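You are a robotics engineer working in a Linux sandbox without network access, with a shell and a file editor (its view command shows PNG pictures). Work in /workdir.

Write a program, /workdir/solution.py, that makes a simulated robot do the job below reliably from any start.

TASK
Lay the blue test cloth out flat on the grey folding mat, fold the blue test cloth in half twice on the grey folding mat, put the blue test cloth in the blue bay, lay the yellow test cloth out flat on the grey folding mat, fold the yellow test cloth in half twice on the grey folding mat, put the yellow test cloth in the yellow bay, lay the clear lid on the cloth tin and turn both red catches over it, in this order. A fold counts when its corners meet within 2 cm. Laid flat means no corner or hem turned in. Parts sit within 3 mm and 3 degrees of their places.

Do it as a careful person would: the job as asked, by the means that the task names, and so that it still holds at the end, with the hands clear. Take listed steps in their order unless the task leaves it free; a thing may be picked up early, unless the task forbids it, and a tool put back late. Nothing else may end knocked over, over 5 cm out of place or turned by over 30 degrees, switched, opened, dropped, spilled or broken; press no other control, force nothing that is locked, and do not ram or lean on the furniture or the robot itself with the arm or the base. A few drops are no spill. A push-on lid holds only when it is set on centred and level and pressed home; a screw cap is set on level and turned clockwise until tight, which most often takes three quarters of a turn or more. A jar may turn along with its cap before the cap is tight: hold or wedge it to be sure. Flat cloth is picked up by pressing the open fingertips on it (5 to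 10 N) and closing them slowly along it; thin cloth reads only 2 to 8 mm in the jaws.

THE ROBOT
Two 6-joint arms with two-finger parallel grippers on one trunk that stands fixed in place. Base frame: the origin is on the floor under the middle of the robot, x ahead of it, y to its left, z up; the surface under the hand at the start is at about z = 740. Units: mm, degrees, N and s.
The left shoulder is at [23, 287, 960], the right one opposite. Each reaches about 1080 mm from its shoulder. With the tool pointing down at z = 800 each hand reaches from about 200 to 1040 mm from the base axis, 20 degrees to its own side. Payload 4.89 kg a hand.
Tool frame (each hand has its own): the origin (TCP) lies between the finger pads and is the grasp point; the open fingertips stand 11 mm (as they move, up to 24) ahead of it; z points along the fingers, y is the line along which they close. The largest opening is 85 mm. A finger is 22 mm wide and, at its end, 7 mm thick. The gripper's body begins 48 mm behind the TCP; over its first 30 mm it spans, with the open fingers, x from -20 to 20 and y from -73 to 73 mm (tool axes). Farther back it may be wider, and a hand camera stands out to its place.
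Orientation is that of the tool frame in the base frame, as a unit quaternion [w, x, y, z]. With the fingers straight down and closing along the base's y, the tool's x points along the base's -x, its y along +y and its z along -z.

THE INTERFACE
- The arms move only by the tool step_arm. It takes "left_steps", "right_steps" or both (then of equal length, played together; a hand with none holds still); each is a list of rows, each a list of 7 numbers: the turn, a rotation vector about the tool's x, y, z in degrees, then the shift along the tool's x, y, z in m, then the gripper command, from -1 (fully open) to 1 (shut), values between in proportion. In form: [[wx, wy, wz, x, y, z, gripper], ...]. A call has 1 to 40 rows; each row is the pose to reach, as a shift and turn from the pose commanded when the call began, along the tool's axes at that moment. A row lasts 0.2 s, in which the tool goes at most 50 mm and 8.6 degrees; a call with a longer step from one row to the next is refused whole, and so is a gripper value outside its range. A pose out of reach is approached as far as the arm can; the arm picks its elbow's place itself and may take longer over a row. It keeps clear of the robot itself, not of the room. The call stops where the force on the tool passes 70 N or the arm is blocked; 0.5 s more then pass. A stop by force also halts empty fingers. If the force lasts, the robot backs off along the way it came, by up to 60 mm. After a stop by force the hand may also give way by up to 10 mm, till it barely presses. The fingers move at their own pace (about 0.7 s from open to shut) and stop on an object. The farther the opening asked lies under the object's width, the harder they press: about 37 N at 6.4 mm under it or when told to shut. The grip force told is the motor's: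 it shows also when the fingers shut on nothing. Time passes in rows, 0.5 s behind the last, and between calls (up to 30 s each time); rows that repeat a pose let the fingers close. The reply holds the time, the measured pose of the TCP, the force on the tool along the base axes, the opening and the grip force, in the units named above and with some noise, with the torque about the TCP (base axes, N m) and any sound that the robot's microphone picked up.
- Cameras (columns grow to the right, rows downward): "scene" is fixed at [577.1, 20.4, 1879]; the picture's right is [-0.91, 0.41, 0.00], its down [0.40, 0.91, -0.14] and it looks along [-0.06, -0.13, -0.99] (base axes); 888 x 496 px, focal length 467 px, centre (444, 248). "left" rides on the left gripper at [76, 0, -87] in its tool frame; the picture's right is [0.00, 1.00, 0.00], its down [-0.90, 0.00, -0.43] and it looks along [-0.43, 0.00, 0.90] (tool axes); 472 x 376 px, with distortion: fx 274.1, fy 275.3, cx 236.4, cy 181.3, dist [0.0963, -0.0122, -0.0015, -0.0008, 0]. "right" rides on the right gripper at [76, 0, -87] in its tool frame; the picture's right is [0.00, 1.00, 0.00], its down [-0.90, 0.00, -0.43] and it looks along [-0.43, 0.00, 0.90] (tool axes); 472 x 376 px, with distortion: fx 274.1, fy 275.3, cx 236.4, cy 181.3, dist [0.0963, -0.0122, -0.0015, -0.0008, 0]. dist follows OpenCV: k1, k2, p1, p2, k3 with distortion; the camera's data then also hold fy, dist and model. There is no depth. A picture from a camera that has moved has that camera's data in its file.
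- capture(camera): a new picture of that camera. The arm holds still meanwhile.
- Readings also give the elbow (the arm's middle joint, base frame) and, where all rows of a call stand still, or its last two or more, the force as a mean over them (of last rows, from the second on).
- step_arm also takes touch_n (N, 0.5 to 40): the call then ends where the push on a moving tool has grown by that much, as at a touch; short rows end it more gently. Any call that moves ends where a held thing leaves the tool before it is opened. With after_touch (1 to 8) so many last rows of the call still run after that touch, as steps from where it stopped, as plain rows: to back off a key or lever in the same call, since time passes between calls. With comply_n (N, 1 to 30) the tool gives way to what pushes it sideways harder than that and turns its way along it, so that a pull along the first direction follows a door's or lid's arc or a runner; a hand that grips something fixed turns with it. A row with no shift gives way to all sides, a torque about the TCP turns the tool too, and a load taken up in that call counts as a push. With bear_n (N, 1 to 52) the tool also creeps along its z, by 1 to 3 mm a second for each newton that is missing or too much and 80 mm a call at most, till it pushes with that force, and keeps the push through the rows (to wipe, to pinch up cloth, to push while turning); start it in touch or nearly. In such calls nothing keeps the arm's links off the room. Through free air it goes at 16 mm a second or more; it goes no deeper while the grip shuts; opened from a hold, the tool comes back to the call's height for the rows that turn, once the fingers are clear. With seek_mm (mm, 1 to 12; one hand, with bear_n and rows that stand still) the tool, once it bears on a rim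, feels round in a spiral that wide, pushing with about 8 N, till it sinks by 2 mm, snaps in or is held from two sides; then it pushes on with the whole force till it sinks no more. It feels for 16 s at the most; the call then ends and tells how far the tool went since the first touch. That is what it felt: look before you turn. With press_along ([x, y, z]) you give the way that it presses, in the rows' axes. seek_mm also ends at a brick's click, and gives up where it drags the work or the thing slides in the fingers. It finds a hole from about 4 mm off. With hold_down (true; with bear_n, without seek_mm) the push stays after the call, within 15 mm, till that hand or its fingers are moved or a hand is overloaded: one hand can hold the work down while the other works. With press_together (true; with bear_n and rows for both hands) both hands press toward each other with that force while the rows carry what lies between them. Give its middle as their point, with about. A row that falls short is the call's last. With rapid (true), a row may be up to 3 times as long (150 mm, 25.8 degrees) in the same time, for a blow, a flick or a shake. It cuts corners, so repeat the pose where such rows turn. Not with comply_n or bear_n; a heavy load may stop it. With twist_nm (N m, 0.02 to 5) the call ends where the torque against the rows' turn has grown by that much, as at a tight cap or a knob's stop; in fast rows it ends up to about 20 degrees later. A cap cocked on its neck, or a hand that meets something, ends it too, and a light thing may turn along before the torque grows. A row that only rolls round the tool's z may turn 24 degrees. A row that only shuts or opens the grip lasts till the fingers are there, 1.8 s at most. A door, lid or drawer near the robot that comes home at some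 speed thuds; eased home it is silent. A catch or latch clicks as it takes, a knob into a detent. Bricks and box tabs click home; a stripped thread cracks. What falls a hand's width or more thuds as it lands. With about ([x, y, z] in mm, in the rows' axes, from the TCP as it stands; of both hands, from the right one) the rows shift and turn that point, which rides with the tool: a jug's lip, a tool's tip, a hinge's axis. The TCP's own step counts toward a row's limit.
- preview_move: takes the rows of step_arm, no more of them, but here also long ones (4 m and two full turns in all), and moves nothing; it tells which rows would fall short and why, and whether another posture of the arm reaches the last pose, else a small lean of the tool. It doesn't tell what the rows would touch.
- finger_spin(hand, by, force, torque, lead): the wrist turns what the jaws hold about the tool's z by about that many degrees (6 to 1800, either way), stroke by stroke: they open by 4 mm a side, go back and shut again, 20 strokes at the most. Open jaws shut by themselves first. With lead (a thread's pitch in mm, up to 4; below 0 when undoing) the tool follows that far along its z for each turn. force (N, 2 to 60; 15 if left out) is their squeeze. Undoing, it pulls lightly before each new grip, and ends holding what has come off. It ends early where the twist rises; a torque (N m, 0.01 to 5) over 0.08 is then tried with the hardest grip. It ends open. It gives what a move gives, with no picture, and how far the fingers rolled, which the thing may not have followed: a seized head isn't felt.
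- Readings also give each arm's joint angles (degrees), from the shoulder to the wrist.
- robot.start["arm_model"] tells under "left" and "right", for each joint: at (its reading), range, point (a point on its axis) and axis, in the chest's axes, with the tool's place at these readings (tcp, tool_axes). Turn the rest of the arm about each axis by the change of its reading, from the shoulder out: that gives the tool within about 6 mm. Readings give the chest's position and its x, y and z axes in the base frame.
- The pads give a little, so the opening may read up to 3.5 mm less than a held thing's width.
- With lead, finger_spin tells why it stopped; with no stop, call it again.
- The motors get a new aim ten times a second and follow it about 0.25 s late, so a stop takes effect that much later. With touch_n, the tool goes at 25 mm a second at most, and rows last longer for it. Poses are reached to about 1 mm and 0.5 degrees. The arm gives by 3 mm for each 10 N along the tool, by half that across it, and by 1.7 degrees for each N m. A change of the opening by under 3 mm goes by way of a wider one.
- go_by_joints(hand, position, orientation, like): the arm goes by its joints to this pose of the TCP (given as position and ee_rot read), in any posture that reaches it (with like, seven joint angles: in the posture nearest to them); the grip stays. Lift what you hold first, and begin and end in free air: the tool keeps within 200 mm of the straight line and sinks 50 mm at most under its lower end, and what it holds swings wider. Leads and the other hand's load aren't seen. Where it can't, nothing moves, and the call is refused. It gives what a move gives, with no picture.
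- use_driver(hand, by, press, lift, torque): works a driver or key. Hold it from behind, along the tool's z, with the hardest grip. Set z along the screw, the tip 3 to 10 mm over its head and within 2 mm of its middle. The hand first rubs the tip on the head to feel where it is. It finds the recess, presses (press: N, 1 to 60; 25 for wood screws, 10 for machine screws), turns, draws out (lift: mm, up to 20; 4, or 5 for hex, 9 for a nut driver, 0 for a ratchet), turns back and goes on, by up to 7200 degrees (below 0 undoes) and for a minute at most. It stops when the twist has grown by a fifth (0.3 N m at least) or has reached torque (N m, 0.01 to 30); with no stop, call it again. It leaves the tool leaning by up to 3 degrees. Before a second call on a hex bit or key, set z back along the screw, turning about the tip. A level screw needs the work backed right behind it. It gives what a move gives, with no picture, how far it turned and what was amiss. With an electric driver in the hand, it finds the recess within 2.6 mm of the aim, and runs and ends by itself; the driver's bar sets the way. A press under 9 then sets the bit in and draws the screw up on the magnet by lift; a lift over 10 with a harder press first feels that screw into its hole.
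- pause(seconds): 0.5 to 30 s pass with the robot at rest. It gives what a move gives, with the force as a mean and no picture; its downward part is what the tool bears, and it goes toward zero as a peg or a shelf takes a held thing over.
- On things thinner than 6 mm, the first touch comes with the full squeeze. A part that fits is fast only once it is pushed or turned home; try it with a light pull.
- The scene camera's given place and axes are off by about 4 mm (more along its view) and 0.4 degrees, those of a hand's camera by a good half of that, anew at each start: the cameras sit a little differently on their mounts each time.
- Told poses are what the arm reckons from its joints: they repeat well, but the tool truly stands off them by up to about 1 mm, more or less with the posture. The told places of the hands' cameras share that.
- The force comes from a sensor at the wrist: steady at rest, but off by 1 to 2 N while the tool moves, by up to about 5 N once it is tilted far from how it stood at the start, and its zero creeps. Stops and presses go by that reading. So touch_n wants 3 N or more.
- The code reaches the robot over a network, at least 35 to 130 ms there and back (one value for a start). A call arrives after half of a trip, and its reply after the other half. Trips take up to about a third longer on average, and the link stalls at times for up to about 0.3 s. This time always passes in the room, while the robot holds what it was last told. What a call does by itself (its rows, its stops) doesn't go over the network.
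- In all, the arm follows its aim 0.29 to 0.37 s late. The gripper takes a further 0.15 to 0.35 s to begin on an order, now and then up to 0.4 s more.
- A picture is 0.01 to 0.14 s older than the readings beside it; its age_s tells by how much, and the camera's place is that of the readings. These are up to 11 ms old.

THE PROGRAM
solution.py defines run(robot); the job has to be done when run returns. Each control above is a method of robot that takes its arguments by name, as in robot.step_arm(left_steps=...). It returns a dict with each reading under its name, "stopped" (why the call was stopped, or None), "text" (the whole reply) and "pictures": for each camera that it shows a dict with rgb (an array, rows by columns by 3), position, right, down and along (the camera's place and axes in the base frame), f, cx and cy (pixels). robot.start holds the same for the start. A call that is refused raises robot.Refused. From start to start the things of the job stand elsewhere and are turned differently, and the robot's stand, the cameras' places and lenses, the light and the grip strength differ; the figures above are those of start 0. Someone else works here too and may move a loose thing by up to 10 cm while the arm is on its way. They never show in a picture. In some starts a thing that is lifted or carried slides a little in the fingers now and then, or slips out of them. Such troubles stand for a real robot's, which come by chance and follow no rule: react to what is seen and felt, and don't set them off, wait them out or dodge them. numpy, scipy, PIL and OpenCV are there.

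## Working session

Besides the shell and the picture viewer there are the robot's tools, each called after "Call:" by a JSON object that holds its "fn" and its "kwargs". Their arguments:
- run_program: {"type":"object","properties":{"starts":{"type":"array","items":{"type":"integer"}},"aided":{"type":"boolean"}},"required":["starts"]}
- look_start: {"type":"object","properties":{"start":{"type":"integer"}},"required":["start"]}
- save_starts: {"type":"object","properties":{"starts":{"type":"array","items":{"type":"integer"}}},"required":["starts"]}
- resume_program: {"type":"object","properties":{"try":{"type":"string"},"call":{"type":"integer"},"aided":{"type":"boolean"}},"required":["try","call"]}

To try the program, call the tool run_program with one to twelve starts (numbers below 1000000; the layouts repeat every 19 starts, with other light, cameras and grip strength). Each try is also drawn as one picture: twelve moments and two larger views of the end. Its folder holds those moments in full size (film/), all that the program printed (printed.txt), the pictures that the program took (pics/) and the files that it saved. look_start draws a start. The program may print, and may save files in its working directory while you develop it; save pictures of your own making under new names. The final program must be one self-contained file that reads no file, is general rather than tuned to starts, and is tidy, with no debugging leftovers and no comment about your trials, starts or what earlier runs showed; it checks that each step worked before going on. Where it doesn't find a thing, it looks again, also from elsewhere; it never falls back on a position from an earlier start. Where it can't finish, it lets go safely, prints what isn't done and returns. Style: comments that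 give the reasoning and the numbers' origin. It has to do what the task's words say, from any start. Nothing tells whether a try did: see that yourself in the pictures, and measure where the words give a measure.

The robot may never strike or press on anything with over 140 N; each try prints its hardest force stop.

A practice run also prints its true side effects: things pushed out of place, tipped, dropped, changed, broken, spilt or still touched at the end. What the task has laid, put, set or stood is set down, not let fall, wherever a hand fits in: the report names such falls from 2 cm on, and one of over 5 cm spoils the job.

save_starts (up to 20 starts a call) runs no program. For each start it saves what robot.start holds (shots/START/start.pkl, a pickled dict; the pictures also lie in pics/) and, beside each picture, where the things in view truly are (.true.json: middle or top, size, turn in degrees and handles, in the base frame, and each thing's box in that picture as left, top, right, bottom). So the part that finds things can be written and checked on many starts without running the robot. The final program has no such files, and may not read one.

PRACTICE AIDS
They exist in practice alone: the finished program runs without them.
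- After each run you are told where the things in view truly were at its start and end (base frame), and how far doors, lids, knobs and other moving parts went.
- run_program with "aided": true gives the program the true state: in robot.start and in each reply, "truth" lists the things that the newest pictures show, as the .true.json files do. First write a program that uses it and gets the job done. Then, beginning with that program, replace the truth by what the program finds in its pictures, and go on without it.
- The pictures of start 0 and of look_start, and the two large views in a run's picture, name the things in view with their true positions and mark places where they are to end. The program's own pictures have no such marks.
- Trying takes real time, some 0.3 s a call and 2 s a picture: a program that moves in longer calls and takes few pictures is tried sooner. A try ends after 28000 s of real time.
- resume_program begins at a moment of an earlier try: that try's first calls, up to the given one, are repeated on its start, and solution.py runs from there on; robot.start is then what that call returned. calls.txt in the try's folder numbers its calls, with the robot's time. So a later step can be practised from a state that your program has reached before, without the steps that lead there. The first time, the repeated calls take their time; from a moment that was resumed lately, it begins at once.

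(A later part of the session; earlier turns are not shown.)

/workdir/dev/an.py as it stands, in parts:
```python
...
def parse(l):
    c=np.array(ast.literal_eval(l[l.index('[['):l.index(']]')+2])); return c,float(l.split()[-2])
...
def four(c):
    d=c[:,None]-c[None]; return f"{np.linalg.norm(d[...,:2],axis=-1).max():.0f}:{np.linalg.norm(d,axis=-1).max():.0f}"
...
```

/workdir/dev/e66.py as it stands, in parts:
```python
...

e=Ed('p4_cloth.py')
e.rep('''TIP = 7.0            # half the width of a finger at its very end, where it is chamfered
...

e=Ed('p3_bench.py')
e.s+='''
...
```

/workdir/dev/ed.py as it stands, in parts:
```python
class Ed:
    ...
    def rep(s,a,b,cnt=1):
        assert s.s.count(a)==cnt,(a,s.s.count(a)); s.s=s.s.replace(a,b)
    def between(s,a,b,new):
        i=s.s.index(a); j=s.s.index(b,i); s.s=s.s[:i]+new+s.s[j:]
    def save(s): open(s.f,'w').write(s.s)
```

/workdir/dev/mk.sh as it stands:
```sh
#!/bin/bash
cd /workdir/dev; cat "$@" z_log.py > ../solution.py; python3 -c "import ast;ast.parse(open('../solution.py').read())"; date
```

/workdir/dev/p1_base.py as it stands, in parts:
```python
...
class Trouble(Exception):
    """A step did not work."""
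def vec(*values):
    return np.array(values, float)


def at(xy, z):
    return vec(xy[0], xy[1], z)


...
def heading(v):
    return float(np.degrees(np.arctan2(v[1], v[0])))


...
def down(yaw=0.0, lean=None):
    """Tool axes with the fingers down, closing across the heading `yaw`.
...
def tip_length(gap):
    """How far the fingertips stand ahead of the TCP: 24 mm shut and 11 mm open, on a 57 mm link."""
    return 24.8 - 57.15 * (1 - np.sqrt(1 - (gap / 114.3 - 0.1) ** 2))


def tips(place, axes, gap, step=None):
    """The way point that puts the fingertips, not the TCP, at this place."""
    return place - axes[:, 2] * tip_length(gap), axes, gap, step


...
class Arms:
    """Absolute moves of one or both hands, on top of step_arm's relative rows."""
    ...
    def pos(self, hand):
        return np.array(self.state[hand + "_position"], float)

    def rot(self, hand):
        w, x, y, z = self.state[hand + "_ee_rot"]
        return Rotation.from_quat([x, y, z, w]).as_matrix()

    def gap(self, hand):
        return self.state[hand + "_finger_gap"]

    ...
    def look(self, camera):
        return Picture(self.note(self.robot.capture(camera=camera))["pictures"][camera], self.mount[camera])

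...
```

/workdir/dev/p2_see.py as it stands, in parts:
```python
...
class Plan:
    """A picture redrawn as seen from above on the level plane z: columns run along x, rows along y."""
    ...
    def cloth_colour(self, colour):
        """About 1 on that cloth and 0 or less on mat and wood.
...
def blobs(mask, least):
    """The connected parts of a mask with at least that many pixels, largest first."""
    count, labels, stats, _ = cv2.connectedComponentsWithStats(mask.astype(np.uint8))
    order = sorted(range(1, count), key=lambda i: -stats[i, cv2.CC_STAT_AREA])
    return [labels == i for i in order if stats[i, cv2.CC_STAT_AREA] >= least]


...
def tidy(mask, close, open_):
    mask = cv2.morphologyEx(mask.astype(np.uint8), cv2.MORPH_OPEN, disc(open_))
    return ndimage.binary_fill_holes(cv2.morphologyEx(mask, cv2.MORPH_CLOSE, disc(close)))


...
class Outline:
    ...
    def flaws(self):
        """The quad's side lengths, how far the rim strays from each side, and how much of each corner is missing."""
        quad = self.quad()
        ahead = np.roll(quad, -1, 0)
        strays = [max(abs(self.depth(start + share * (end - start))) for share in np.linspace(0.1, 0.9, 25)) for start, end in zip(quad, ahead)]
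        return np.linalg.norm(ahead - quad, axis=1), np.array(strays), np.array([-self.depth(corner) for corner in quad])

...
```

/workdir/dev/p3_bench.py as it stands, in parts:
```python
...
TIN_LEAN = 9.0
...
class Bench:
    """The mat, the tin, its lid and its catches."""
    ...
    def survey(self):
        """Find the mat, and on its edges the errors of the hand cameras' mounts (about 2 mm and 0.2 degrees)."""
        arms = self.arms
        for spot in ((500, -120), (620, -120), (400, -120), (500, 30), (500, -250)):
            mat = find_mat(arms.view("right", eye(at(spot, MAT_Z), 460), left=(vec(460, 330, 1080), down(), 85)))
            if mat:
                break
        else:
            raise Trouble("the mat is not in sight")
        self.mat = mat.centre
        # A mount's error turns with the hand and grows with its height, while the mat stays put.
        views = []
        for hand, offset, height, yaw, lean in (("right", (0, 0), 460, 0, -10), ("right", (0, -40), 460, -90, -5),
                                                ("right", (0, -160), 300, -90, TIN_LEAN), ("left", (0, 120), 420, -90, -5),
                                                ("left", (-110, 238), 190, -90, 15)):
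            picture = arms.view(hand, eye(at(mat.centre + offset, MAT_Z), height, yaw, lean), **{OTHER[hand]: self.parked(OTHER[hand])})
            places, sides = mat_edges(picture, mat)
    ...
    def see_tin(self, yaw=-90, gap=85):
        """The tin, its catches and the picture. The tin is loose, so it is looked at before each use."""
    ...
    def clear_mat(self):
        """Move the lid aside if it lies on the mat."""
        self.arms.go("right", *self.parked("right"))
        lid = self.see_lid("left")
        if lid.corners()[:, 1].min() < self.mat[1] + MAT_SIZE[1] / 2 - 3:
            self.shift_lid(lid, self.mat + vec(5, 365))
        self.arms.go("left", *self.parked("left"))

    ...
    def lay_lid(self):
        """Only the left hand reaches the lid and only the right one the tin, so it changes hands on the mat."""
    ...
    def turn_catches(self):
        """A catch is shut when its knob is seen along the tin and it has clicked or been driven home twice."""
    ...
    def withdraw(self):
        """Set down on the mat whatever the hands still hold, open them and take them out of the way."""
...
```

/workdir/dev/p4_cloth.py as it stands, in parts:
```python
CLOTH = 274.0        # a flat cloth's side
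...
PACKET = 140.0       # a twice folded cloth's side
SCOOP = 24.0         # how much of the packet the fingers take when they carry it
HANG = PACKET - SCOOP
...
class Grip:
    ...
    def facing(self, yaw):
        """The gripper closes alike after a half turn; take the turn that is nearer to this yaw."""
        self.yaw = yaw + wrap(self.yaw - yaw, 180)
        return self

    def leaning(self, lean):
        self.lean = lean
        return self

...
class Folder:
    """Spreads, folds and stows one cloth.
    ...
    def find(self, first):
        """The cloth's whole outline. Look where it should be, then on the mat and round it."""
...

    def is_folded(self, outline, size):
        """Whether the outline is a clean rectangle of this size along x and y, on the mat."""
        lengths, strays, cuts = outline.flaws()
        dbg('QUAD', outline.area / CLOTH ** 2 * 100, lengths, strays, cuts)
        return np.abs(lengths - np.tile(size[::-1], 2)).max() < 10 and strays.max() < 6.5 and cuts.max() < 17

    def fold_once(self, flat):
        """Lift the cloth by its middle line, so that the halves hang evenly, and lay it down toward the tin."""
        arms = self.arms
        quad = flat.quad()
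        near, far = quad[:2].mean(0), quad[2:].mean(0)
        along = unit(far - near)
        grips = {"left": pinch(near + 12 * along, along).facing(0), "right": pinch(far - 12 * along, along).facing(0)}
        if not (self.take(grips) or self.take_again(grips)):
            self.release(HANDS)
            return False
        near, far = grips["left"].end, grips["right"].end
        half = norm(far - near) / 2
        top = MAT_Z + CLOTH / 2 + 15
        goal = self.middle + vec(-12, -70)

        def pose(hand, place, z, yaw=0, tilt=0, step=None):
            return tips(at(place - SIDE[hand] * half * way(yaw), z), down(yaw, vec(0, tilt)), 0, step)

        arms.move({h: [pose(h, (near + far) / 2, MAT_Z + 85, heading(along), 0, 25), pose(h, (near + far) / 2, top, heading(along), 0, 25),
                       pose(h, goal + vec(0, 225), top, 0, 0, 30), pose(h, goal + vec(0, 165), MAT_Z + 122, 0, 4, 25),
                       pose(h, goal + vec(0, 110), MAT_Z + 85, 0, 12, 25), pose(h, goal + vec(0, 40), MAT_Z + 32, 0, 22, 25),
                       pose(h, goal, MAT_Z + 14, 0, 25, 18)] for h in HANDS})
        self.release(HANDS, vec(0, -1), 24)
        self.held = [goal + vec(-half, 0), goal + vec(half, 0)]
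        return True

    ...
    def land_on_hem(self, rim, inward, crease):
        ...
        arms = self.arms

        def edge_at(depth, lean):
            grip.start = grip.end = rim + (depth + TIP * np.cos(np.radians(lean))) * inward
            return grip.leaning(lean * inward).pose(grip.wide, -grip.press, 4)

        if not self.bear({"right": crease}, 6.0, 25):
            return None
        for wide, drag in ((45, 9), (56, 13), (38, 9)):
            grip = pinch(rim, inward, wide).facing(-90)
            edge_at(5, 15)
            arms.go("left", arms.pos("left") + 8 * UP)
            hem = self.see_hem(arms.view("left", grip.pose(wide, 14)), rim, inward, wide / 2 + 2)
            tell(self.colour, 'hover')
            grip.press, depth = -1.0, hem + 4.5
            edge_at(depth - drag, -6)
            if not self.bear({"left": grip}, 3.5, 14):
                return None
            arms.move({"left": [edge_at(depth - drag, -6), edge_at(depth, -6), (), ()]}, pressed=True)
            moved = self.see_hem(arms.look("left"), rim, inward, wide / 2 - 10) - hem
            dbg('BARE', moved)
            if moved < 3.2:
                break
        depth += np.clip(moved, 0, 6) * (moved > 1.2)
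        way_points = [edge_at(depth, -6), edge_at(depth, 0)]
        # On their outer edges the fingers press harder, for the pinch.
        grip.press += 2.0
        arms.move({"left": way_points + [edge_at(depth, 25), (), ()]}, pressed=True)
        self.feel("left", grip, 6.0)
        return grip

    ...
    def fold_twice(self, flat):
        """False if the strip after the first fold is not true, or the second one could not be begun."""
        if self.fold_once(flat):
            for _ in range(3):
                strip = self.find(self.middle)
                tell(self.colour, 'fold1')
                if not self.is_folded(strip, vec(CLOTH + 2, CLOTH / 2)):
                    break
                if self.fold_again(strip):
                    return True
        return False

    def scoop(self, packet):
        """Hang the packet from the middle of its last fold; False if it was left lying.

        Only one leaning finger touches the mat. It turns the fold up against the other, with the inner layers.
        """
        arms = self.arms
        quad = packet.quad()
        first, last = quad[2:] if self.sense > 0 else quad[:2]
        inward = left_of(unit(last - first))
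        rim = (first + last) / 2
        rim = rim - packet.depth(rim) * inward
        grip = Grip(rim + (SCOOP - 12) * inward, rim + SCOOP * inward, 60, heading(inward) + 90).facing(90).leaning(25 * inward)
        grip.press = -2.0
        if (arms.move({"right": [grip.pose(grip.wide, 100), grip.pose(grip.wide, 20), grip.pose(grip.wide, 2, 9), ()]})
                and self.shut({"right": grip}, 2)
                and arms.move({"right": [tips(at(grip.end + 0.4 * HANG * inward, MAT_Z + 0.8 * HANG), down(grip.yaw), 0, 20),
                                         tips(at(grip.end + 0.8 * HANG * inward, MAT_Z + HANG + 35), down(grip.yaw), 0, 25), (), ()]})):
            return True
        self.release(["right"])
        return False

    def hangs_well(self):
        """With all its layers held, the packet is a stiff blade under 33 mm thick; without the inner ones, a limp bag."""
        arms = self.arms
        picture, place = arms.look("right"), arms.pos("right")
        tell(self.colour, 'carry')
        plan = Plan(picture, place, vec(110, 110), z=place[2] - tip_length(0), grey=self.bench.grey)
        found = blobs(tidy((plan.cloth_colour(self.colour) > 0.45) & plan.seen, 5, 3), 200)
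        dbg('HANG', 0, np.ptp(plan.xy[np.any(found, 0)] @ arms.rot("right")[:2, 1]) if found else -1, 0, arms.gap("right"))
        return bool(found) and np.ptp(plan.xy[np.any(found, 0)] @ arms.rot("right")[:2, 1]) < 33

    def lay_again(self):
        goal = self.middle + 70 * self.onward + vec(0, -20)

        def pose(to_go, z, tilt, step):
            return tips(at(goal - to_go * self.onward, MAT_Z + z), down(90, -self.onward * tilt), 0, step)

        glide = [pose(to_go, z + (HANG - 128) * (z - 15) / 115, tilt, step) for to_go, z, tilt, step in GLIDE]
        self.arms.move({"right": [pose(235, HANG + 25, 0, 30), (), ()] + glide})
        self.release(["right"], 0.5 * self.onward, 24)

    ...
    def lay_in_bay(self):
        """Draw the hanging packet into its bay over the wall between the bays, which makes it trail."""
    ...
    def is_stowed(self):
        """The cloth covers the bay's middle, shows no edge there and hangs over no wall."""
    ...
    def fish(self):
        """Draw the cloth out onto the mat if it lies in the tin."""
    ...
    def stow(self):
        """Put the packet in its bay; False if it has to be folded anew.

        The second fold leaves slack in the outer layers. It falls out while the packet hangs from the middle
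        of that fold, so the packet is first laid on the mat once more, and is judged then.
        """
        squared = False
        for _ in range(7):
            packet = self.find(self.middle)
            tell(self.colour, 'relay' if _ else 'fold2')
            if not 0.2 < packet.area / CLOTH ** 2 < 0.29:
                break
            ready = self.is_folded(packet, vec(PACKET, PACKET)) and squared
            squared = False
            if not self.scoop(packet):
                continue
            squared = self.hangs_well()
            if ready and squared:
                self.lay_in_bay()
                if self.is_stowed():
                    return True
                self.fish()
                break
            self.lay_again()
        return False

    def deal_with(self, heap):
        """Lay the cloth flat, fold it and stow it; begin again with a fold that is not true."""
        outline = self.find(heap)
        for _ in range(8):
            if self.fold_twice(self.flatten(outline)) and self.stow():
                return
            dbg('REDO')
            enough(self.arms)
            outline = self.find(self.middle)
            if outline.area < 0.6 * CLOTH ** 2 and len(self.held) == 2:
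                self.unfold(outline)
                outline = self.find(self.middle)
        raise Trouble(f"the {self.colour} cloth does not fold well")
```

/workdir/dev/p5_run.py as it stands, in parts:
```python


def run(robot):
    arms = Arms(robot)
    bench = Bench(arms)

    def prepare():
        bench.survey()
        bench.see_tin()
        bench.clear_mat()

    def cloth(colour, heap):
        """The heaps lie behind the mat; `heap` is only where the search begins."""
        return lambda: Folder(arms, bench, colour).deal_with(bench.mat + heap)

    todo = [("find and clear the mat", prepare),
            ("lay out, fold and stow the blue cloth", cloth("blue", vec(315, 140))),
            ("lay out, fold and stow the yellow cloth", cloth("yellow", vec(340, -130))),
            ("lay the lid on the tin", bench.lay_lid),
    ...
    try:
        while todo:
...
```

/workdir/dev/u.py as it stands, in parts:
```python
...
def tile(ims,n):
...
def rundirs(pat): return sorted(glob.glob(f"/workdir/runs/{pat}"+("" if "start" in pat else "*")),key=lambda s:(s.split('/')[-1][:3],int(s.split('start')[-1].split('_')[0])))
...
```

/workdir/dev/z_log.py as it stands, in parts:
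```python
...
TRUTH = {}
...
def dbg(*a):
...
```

```bash
cd /workdir/dev; cp p4_cloth.py p4_066.py; cp p3_bench.py p3_066.py; python3 - <<'E'
from ed import Ed
e=Ed('p4_cloth.py')
e.rep("SCOOP = 24.0 ","SCOOP = 17.0 ")
e.rep("rim + SCOOP * inward, 60, heading(inward) + 90).facing(90).leaning(25 * inward)","rim + SCOOP * inward, 50, heading(inward) + 90).facing(90).leaning(18 * inward)")
e.between("    def is_folded(self, outline, size):","    def fold_once",'''    def misfit(self, outline, size):
        """Under 1 if the outline is a clean rectangle of this size along x and y.

        A layer that is out by 20 mm changes a side by 10 mm, or else bends it or blunts a corner.
        """
        lengths, strays, cuts = outline.flaws()
        dbg('QUAD', outline.area / CLOTH ** 2 * 100, lengths, strays, cuts)
        return max(np.abs(lengths - np.tile(size[::-1], 2)).max() / 10, strays.max() / 6.5, cuts.max() / 17)

''')
e.rep("if not self.is_folded(strip, vec(CLOTH + 2, CLOTH / 2)):","if self.misfit(strip, vec(CLOTH + 2, CLOTH / 2)) > 1:")
e.rep("for wide, drag in ((45, 9), (56, 13), (38, 9)):","for wide, drag in ((45, 9), (56, 13), (38, 9), (48, 9)):")
e.rep("""            if moved < 3.2:
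                break
        depth += np.clip(moved, 0, 6) * (moved > 1.2)
        way_points = [edge_at(depth, -6), edge_at(depth, 0)]
""","""            if moved < 1.7:
                break
        way_points = [edge_at(depth, -6), edge_at(depth, 0)]
""")
e.between("    def hangs_well(self):","    def lay_again",'''    def thickness(self):
        """With all its layers held, the hanging packet is a stiff blade 10 to 28 mm thick; else a limp bag of 33 mm or more."""
        arms = self.arms
        picture, place = arms.look("right"), arms.pos("right")
        tell(self.colour, 'carry')
        plan = Plan(picture, place, vec(110, 110), z=place[2] - tip_length(0), grey=self.bench.grey)
        found = blobs(tidy((plan.cloth_colour(self.colour) > 0.45) & plan.seen, 5, 3), 200)
        dbg('HANG', 0, np.ptp(plan.xy[np.any(found, 0)] @ arms.rot("right")[:2, 1]) if found else -1, 0, arms.gap("right"))
        return np.ptp(plan.xy[np.any(found, 0)] @ arms.rot("right")[:2, 1]) if found else np.inf

''')
e.between("        squared = False\n        for _ in range(7):","    def deal_with",'''        thickness = np.inf
        # A slight misfit may mend with the first layings; one that lasts only grows.
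        for mendable in (2.5, 1.25, 1.15, 1, 1, 1):
            packet = self.find(self.middle)
            tell(self.colour, 'relay' if mendable < 2 else 'fold2')
            misfit = self.misfit(packet, vec(PACKET, PACKET))
            if misfit > mendable:
                break
            if not self.scoop(packet):
                thickness = np.inf
                continue
            before, thickness = thickness, self.thickness()
            if misfit < 1 and (before + thickness) / 2 < 28:
                self.lay_in_bay()
                if self.is_stowed():
                    return True
                self.fish()
                break
            self.lay_again()
        return False

''')
e.save()
e=Ed('p3_bench.py')
e.rep('''        arms = self.arms

        def fork(z, angle, gap, step=None):
            return tips(at(catch.pivot, z), down(tin.yaw - 90 + catch.sense * angle, vec(0, -TIN_LEAN)), gap, step)
''','''        arms = self.arms
        # Nearer than x = 340 the fingertips also lean toward the robot, so that the wrist clears its body.
        lean = vec(-np.clip((340 - catch.pivot[0]) / 5, 0, 12), -TIN_LEAN)

        def fork(z, angle, gap, step=None):
            return tips(at(catch.pivot, z), down(tin.yaw - 90 + catch.sense * angle, lean), gap, step)
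''')
e.save()
E
cat > d0.py <<'E'

LIMIT = 530
def tell(name, tag=''):
    t = TRUTH.get(name + ' test cloth')
    if t: dbg('TRUE', tag, name, np.array(t['own_corners']), str(t['lies_open']), t['top_z'])
def enough(arms):
    if arms.state['time_s'] > LIMIT: raise Trouble('time')
E
cat > x67.py <<'E'

_scoop = Folder.scoop
def _limited(self, packet):
    if self.arms.state['time_s'] > LIMIT + 60: raise Trouble('time')
    return _scoop(self, packet)
Folder.scoop = _limited
def probe(arms, pivot):
    for lean in (0, 3, 6, 9):
        for z in (799, 775):
            try:
                p, r, _, _ = tips(at(pivot, z), down(-90, vec(-lean, -TIN_LEAN)), 26)
                place, axes = arms.pos('right'), arms.rot('right')
                row = [*Rotation.from_matrix(axes.T @ r).as_rotvec(degrees=True), *(axes.T @ (p - place) / 1000), -1]
                dbg('PROBE', lean, z, pivot, str(arms.robot._r.preview_move(right_steps=[[float(v) for v in row]]).get('text'))[:260].replace('\n', ' '))
            except Exception as e: dbg('PROBE failed', repr(e)[:200])
def run(robot):
    arms = Arms(robot); bench = Bench(arms)
    try:
        bench.survey(); bench.see_tin(); bench.clear_mat()
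        if bench.mat[0] < 470 or (bench.mat[0] > 570 and bench.mat[1] < -110):
            try:
                bench.lay_lid()
                if bench.mat[0] < 470: probe(arms, bench.see_tin()[1][0].pivot)
                bench.turn_catches(); dbg('DONE')
            except Trouble as t: dbg('Trouble:', t)
            Folder.lay_in_bay = Folder.lay_again
            def fake(self):
                self.find(self.middle); tell(self.colour, 'bay'); return False
            Folder.is_stowed = fake; Folder.fish = lambda self: None
        Folder(arms, bench, 'blue').deal_with(bench.mat + vec(315, 140))
        Folder(arms, bench, 'yellow').deal_with(bench.mat + vec(340, -130))
        if arms.state['time_s'] < 510:
            bench.lay_lid(); bench.turn_catches(); dbg('DONE')
    except (Trouble, robot.Refused) as t: dbg('Trouble:', t)
    bench.withdraw()
E
./mk.sh p1_base.py p2_see.py p3_bench.py p4_cloth.py p5_run.py d0.py; cat mock.py | head -70; timeout 300 python3 mock.py 2>&1 | tail -15; grep -n "is_folded\|hangs_well" p4_cloth.py
```

```text
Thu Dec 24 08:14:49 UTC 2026
# a teleporting robot, to catch exceptions and refused rows offline
import numpy as np, sys, pickle, glob
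from scipy.spatial.transform import Rotation as R
from look import items
import importlib.util
def load():
    spec=importlib.util.spec_from_file_location('sol','../solution.py'); m=importlib.util.module_from_spec(spec); spec.loader.exec_module(m)
    m.dbg=lambda *a: None; m.tell=lambda *a: None; m.enough=lambda a: None
    return m
class Fake:
    class Refused(Exception): pass
    def __init__(s,cap):
        s.st={h+k:v for h,y in(('left',200),('right',-300)) for k,v in(('_position',[500,y,1000]),('_ee_rot',[0,0,1,0]),('_finger_gap',85),('_ft_force',[0,0,0]))}; s.start=dict(s.st); s.cap=cap; s.t=0; s.trace=[]
    def capture(s,camera): return dict(s.st,pictures={camera:s.cap['pic']})
    def step_arm(s,**kw):
        for h in('left','right'):
            rows=kw.get(h+'_steps')
            if rows is None: continue
            rows=np.array(rows); assert len(rows)<=40 and np.abs(rows[:,6]).max()<=1
            d=np.diff(np.vstack([np.zeros(3),rows[:,3:6]]),axis=0); assert np.linalg.norm(d,axis=1).max()<=0.05,d
            rr=R.from_rotvec(np.vstack([np.zeros(3),rows[:,:3]]),degrees=True); assert np.degrees((rr[:-1].inv()*rr[1:]).magnitude()).max()<=8.6
            w,x,y,z=s.st[h+'_ee_rot']; r=R.from_quat([x,y,z,w]); p=np.array(s.st[h+'_position'])+r.apply(rows[-1,3:6]*1000)
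            x,y,z,w=(r*rr[-1]).as_quat(); s.st[h+'_ee_rot']=[w,x,y,z]; s.st[h+'_position']=p.tolist(); s.st[h+'_finger_gap']=max(2,(1-rows[-1,6])*42.5)
            s.st[h+'_ft_force']=[0,0,6.0 if p[2]<768 else 0]; s.trace.append((h,np.round(p).tolist()))
        s.t+=len(kw.get("left_steps") or kw["right_steps"])*.2+.6
        return dict(s.st,stopped=None,text='')
def setup(m,it):
    r=Fake(it['cap']); a=m.Arms(r); b=m.Bench(a)
    b.mat=np.array(it['cap']['truth']['grey folding mat']['top'][:2]); b.grey=(1,1,1); b.tin=m.Box(b.mat+m.vec(45,-360),0,(358,184)); b.see_tin=lambda *a: (b.tin,None,None)
    f=m.Folder(a,b,it['colour']); o=f.look(it['c'][:,:2].mean(0)); return r,f,o
if __name__=='__main__':
    m=load()
    for it in items('064_start134'):
        if 'grey folding mat' not in it['cap']['truth']: continue
        t=it['tag']
        if t in('bay','near','carry','packet','hang','rock','drag','hover'): continue
        r,f,o=setup(m,it)
        if t=='it0': f.fetch(o,m.flank); f.fetch(o,m.nip)
        elif t[:2]=='it':
            for g in (m.flank,m.nip):
                p=f.choose(o,g)
                if p: f.spread(o,p,False)
        elif t=='smooth':
            f.wipe(o); f.fold_once(o); g={'left':m.pinch(m.vec(400,-100),m.vec(1,0)).facing(0),'right':m.pinch(m.vec(650,-100),m.vec(1,0)).facing(0)}; r.st['left_finger_gap']=0; r.st['right_finger_gap']=2; f.arms.state.update(r.st); print(f.take_again(g))
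        elif t=='fold1': f.fold_again(o); print(r.trace[-6:]); f.unfold(o)
        elif t=='fold2':
            f.scoop(o); f.hangs_well(); f.lay_again(); print(r.trace[-3:])
            f.bench.see_tin=lambda *a: (f.bench.tin,None,m.Picture(it['cap']['pic']))
            f.scoop(o); f.bench.withdraw(); print(r.trace[-8:]); f.scoop(o); f.lay_in_bay(); print(r.trace[-3:], f.bay(f.sense).centre, f.is_stowed()); f.fish()
        print(t,round(r.t),end='; ')
it0 37; it1 45; it2 50; it3 48; it4 49; True
smooth 32; iron 2; it5 46; True
smooth 31; [('left', [585.0, -33.0, 787.0]), ('right', [584.0, -164.0, 787.0]), ('left', [510.0, -31.0, 777.0]), ('right', [510.0, -161.0, 779.0]), ('left', [495.0, -31.0, 847.0]), ('right', [495.0, -161.0, 849.0])]
fold1 49; Traceback (most recent call last):
  File "/workdir/dev/mock.py", line 47, in <module>
    f.scoop(o); f.hangs_well(); f.lay_again(); print(r.trace[-3:])
                ^^^^^^^^^^^^
AttributeError: 'Folder' object has no attribute 'hangs_well'
```

```bash
cd /workdir/dev; sed -i 's/f.hangs_well()/f.thickness()/; s/f.fish()$/f.fish(); f.find=lambda s: o; print(f.stow())/' mock.py; timeout 300 python3 mock.py 2>&1 | tail -5 | cut -c1-300; cat > t62.py <<'E'
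import sys,re,ast,numpy as np
from u import rundirs
from an import parse,four
for run in sys.argv[1:]:
  for d in rundirs(run):
    seq=[]
    for l in open(d+'/log.txt'):
        w=l.split()
        if l.startswith('TRUE') and w[1]=='fold2': seq.append([w[2][0],parse(l)[0]])
        elif l.startswith('TRUE') and w[1] in('relay','carry') and seq and len(seq[-1])<4: seq[-1].append(parse(l)[0])
    for s in seq:
        if len(s)<4 or int(four(s[1]).split(':')[1])>22: continue
        sg=-1 if s[0]=='b' else 1
        out=f"{d[-3:]}{s[0]} "
        for c in s[1:]:
            r=c-c.mean(0); r[:,0]*=sg
            out+=' | '+four(c).split(':')[1].rjust(3)+' '+' '.join(f"({x:3.0f},{y:3.0f},{z:3.0f})" for x,y,z in r)
        print(out)
E
python3 t62.py 066
```

```text
fold1 46; [('right', [515.0, -195.0, 925.0]), ('right', [675.0, -100.0, 779.0]), ('right', [690.0, -100.0, 849.0])]
[('right', [632.0, -197.0, 774.0]), ('right', [621.0, -197.0, 771.0]), ('right', [621.0, -197.0, 789.0]), ('right', [515.0, -195.0, 925.0]), ('right', [595.0, -82.0, 950.0]), ('right', [595.0, -82.0, 772.0]), ('left', [475.0, 258.0, 1020.0]), ('right', [535.0, -362.0, 1020.0])]
[('right', [515.0, -195.0, 960.0]), ('right', [781.0, -430.0, 788.0]), ('right', [781.0, -400.0, 918.0])] [ 730. -442.] False
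False
fold2 117; 
156y  |  21 (  2,  2, -5) (  2, -8, 11) ( -4,  7, -3) ( -0, -0, -4) |  49 ( 23, 10,  1) (-21,-12,  6) ( -9,  2, -6) (  7,  2, -2) |  22 (  4,  8, -6) (  4, -8, 10) ( -6,  2, -2) ( -2, -2, -4)
158b  |  17 (  3, -6, -2) ( -6,  3, -0) ( -7,  5,  0) (  9, -1,  2) |  56 ( 29,  9, 17) (-10,-11,-17) (-13, -6,-17) ( -6,  7, 16) |  56 ( 12, 15, -2) (-17,-18, -1) (-15,-20, -2) ( 20, 23,  5)
158b  |  11 (  2, -4, -2) (  2,  2,  3) ( -4,  4,  2) ( -2, -1, -2) |  46 ( 26,  8,  2) (-16, -4, 14) (-16,-10, -2) (  8,  5,-14) |  33 (  5, 17, -5) ( 10, -9,  2) ( -3,-14,  1) (-12,  7,  1)
159b  |  17 (  6,  0,  2) ( -8, -8, -2) ( -4,  4,  2) (  6,  3, -2) |  47 ( -8,  7, 24) (  2, -7,  4) (  2,  3,-22) (  4, -3, -7) |  46 ( 25,  7,  0) (  3, -8,  0) (-20, -1,  1) ( -8,  2, -1)
160b  |  20 (  1,  9,  2) ( -2,  4, -1) (  5, -2, -1) ( -5,-10,  1) |  22 (-10,  2, -4) (  5,  1, -4) ( 10,  2,  4) ( -6, -4,  4) |  11 ( -4,  4,  0) ( -4,  0, -0) (  6, -0, -2) (  2, -4,  2)
160y  |  13 (  3, -4, -0) ( -2, -3,  1) (  1,  9, -0) ( -2, -3, -0) |  19 (  8,  2,  2) ( -6,-10,  2) ( -9,  6, -2) (  6,  2, -4) |  15 (  6,  2, -0) ( -2, -8,  2) ( -2,  7, -0) ( -2, -1, -0)
161b  |  11 (  2, -0,  3) ( -4,  4, -1) ( -2, -1, -1) (  5, -2, -1) |  36 (-20, -8, 13) (  4,  2, -5) (  2,  4,-11) ( 13,  1,  2) |  25 ( 10,-12,  8) ( -6,  4, -2) ( -6,  6, -2) (  2,  2, -3)
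161b  |  12 (  2, -2, -1) ( -4,  4,  2) ( -2,  2,  2) (  4, -2, -2) |  43 ( 10,  3, -4) (-18, -6,  2) (-16,  2,  4) ( 25,  0, -0) |   8 ( -2, -2, -2) ( -2, -0,  2) (  0,  2,  2) (  4,  0, -2)
161y  |  11 (  1,  4, -2) (  5, -4, -2) ( -3, -0,  3) ( -4,  1,  1) |  37 (  9, 10, -2) ( 19,  6,  4) (-13,-14,  6) (-14, -2, -6) |  25 (  1,  8, -4) (  4,  4, -4) (  3,-14,  8) ( -7,  0, -1)
162b  |  14 (  2,  1, -4) ( -3,  2, -2) ( -5,  1, -0) (  6, -3,  6) |  33 ( 15,  6,  0) (  8,  5, -4) ( -8, -2, -4) (-14, -9,  7) |  15 (  4,  5, -4) ( -3,  2, -2) ( -6, -2, -0) (  4, -5,  6)
162y  |  10 (  2,  6,  2) ( -4,  2, -0) ( -2, -3, -0) (  3, -4, -0) |  33 (-21,  6,  4) (  2, -0, -2) (  7, -7, -4) ( 12,  2,  2) |  33 ( -2,  8,  9) ( -6,  6,  4) (  4,-22, -5) (  4,  8, -9)
163b  |   9 (  4,  0, -2) ( -2, -1, -0) ( -4,  1,  0) (  2, -1,  2) |  30 ( 14,  3,  1) ( 12,  3, -4) (-15, -2, -5) (-10, -5,  7) |   9 (  4,  3, -2) ( -3, -0, -0) ( -4,  2,  1) (  2, -4,  2)
163y  |  21 ( -1, -6, -6) (  2,  0,  6) ( -0, 10,  8) ( -0, -4, -6) |  55 ( 20,  8, -3) (-23,-24,  7) (-11,  8, -2) ( 15,  8, -2) |  40 (  3, 10, -6) ( -3,-28,  4) ( -4, 10,  8) (  3,  7, -6)
164b  |  10 (  1, -3, -2) ( -4,  2,  1) ( -2, -1,  2) (  6,  2, -2) |  57 ( 16, -4, -9) (-15, -4, -8) (-16, 19, 26) ( 15,-12,-10) |  45 ( -6, -3, -2) (-12, -4,  4) ( 24, 19, -1) ( -6,-13, -2)
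166b  |  15 ( -3,  2, -6) (  0,  3,  8) ( -2, -5,  6) (  4, -1, -6) |  34 (  6,  6, -7) (-16,  6, -2) ( -6, -8,  7) ( 17, -4,  2) |  16 ( -5,  4, -5) ( -2,  3, 10) (  6, -5,  1) (  0, -3, -5)
167b  |  13 ( -1,  0, -1) ( -4,  2,  0) ( -2,  0,  1) (  8, -2, -1) |  16 (  5,  2, -2) ( -6,  1, -2) ( -7, -1,  0) (  8, -2,  4) |   8 ( -1,  1, -0) ( -3,  0,  0) ( -1,  1,  0) (  5, -2, -0)
167y  |  10 ( -2, -3,  2) (  6,  1, -2) ( -1,  2, -0) ( -4,  0,  1) |  44 (-23, -8, 10) ( 19, -1, -1) (  6,  8, -4) ( -1,  1, -6) |  26 (  6,-12, 10) (  1,  4, -8) ( -2,  8, -5) ( -6,  0,  3)
167y  |  10 (  4, -3, -2) (  2, -0,  2) ( -2,  5,  1) ( -3, -1, -0) |  63 ( 25,  6,  2) (-25,-31, 14) ( -2,  5,-10) (  3, 20, -6) |  33 (  8, 10, -1) (  1,-20,  2) ( -7, -2, -0) ( -3, 12, -0)
```

```bash
cd /workdir/dev; ./mk.sh p1_base.py p2_see.py p3_bench.py p4_cloth.py p5_run.py d0.py x67.py
```

```text
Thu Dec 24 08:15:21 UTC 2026
```

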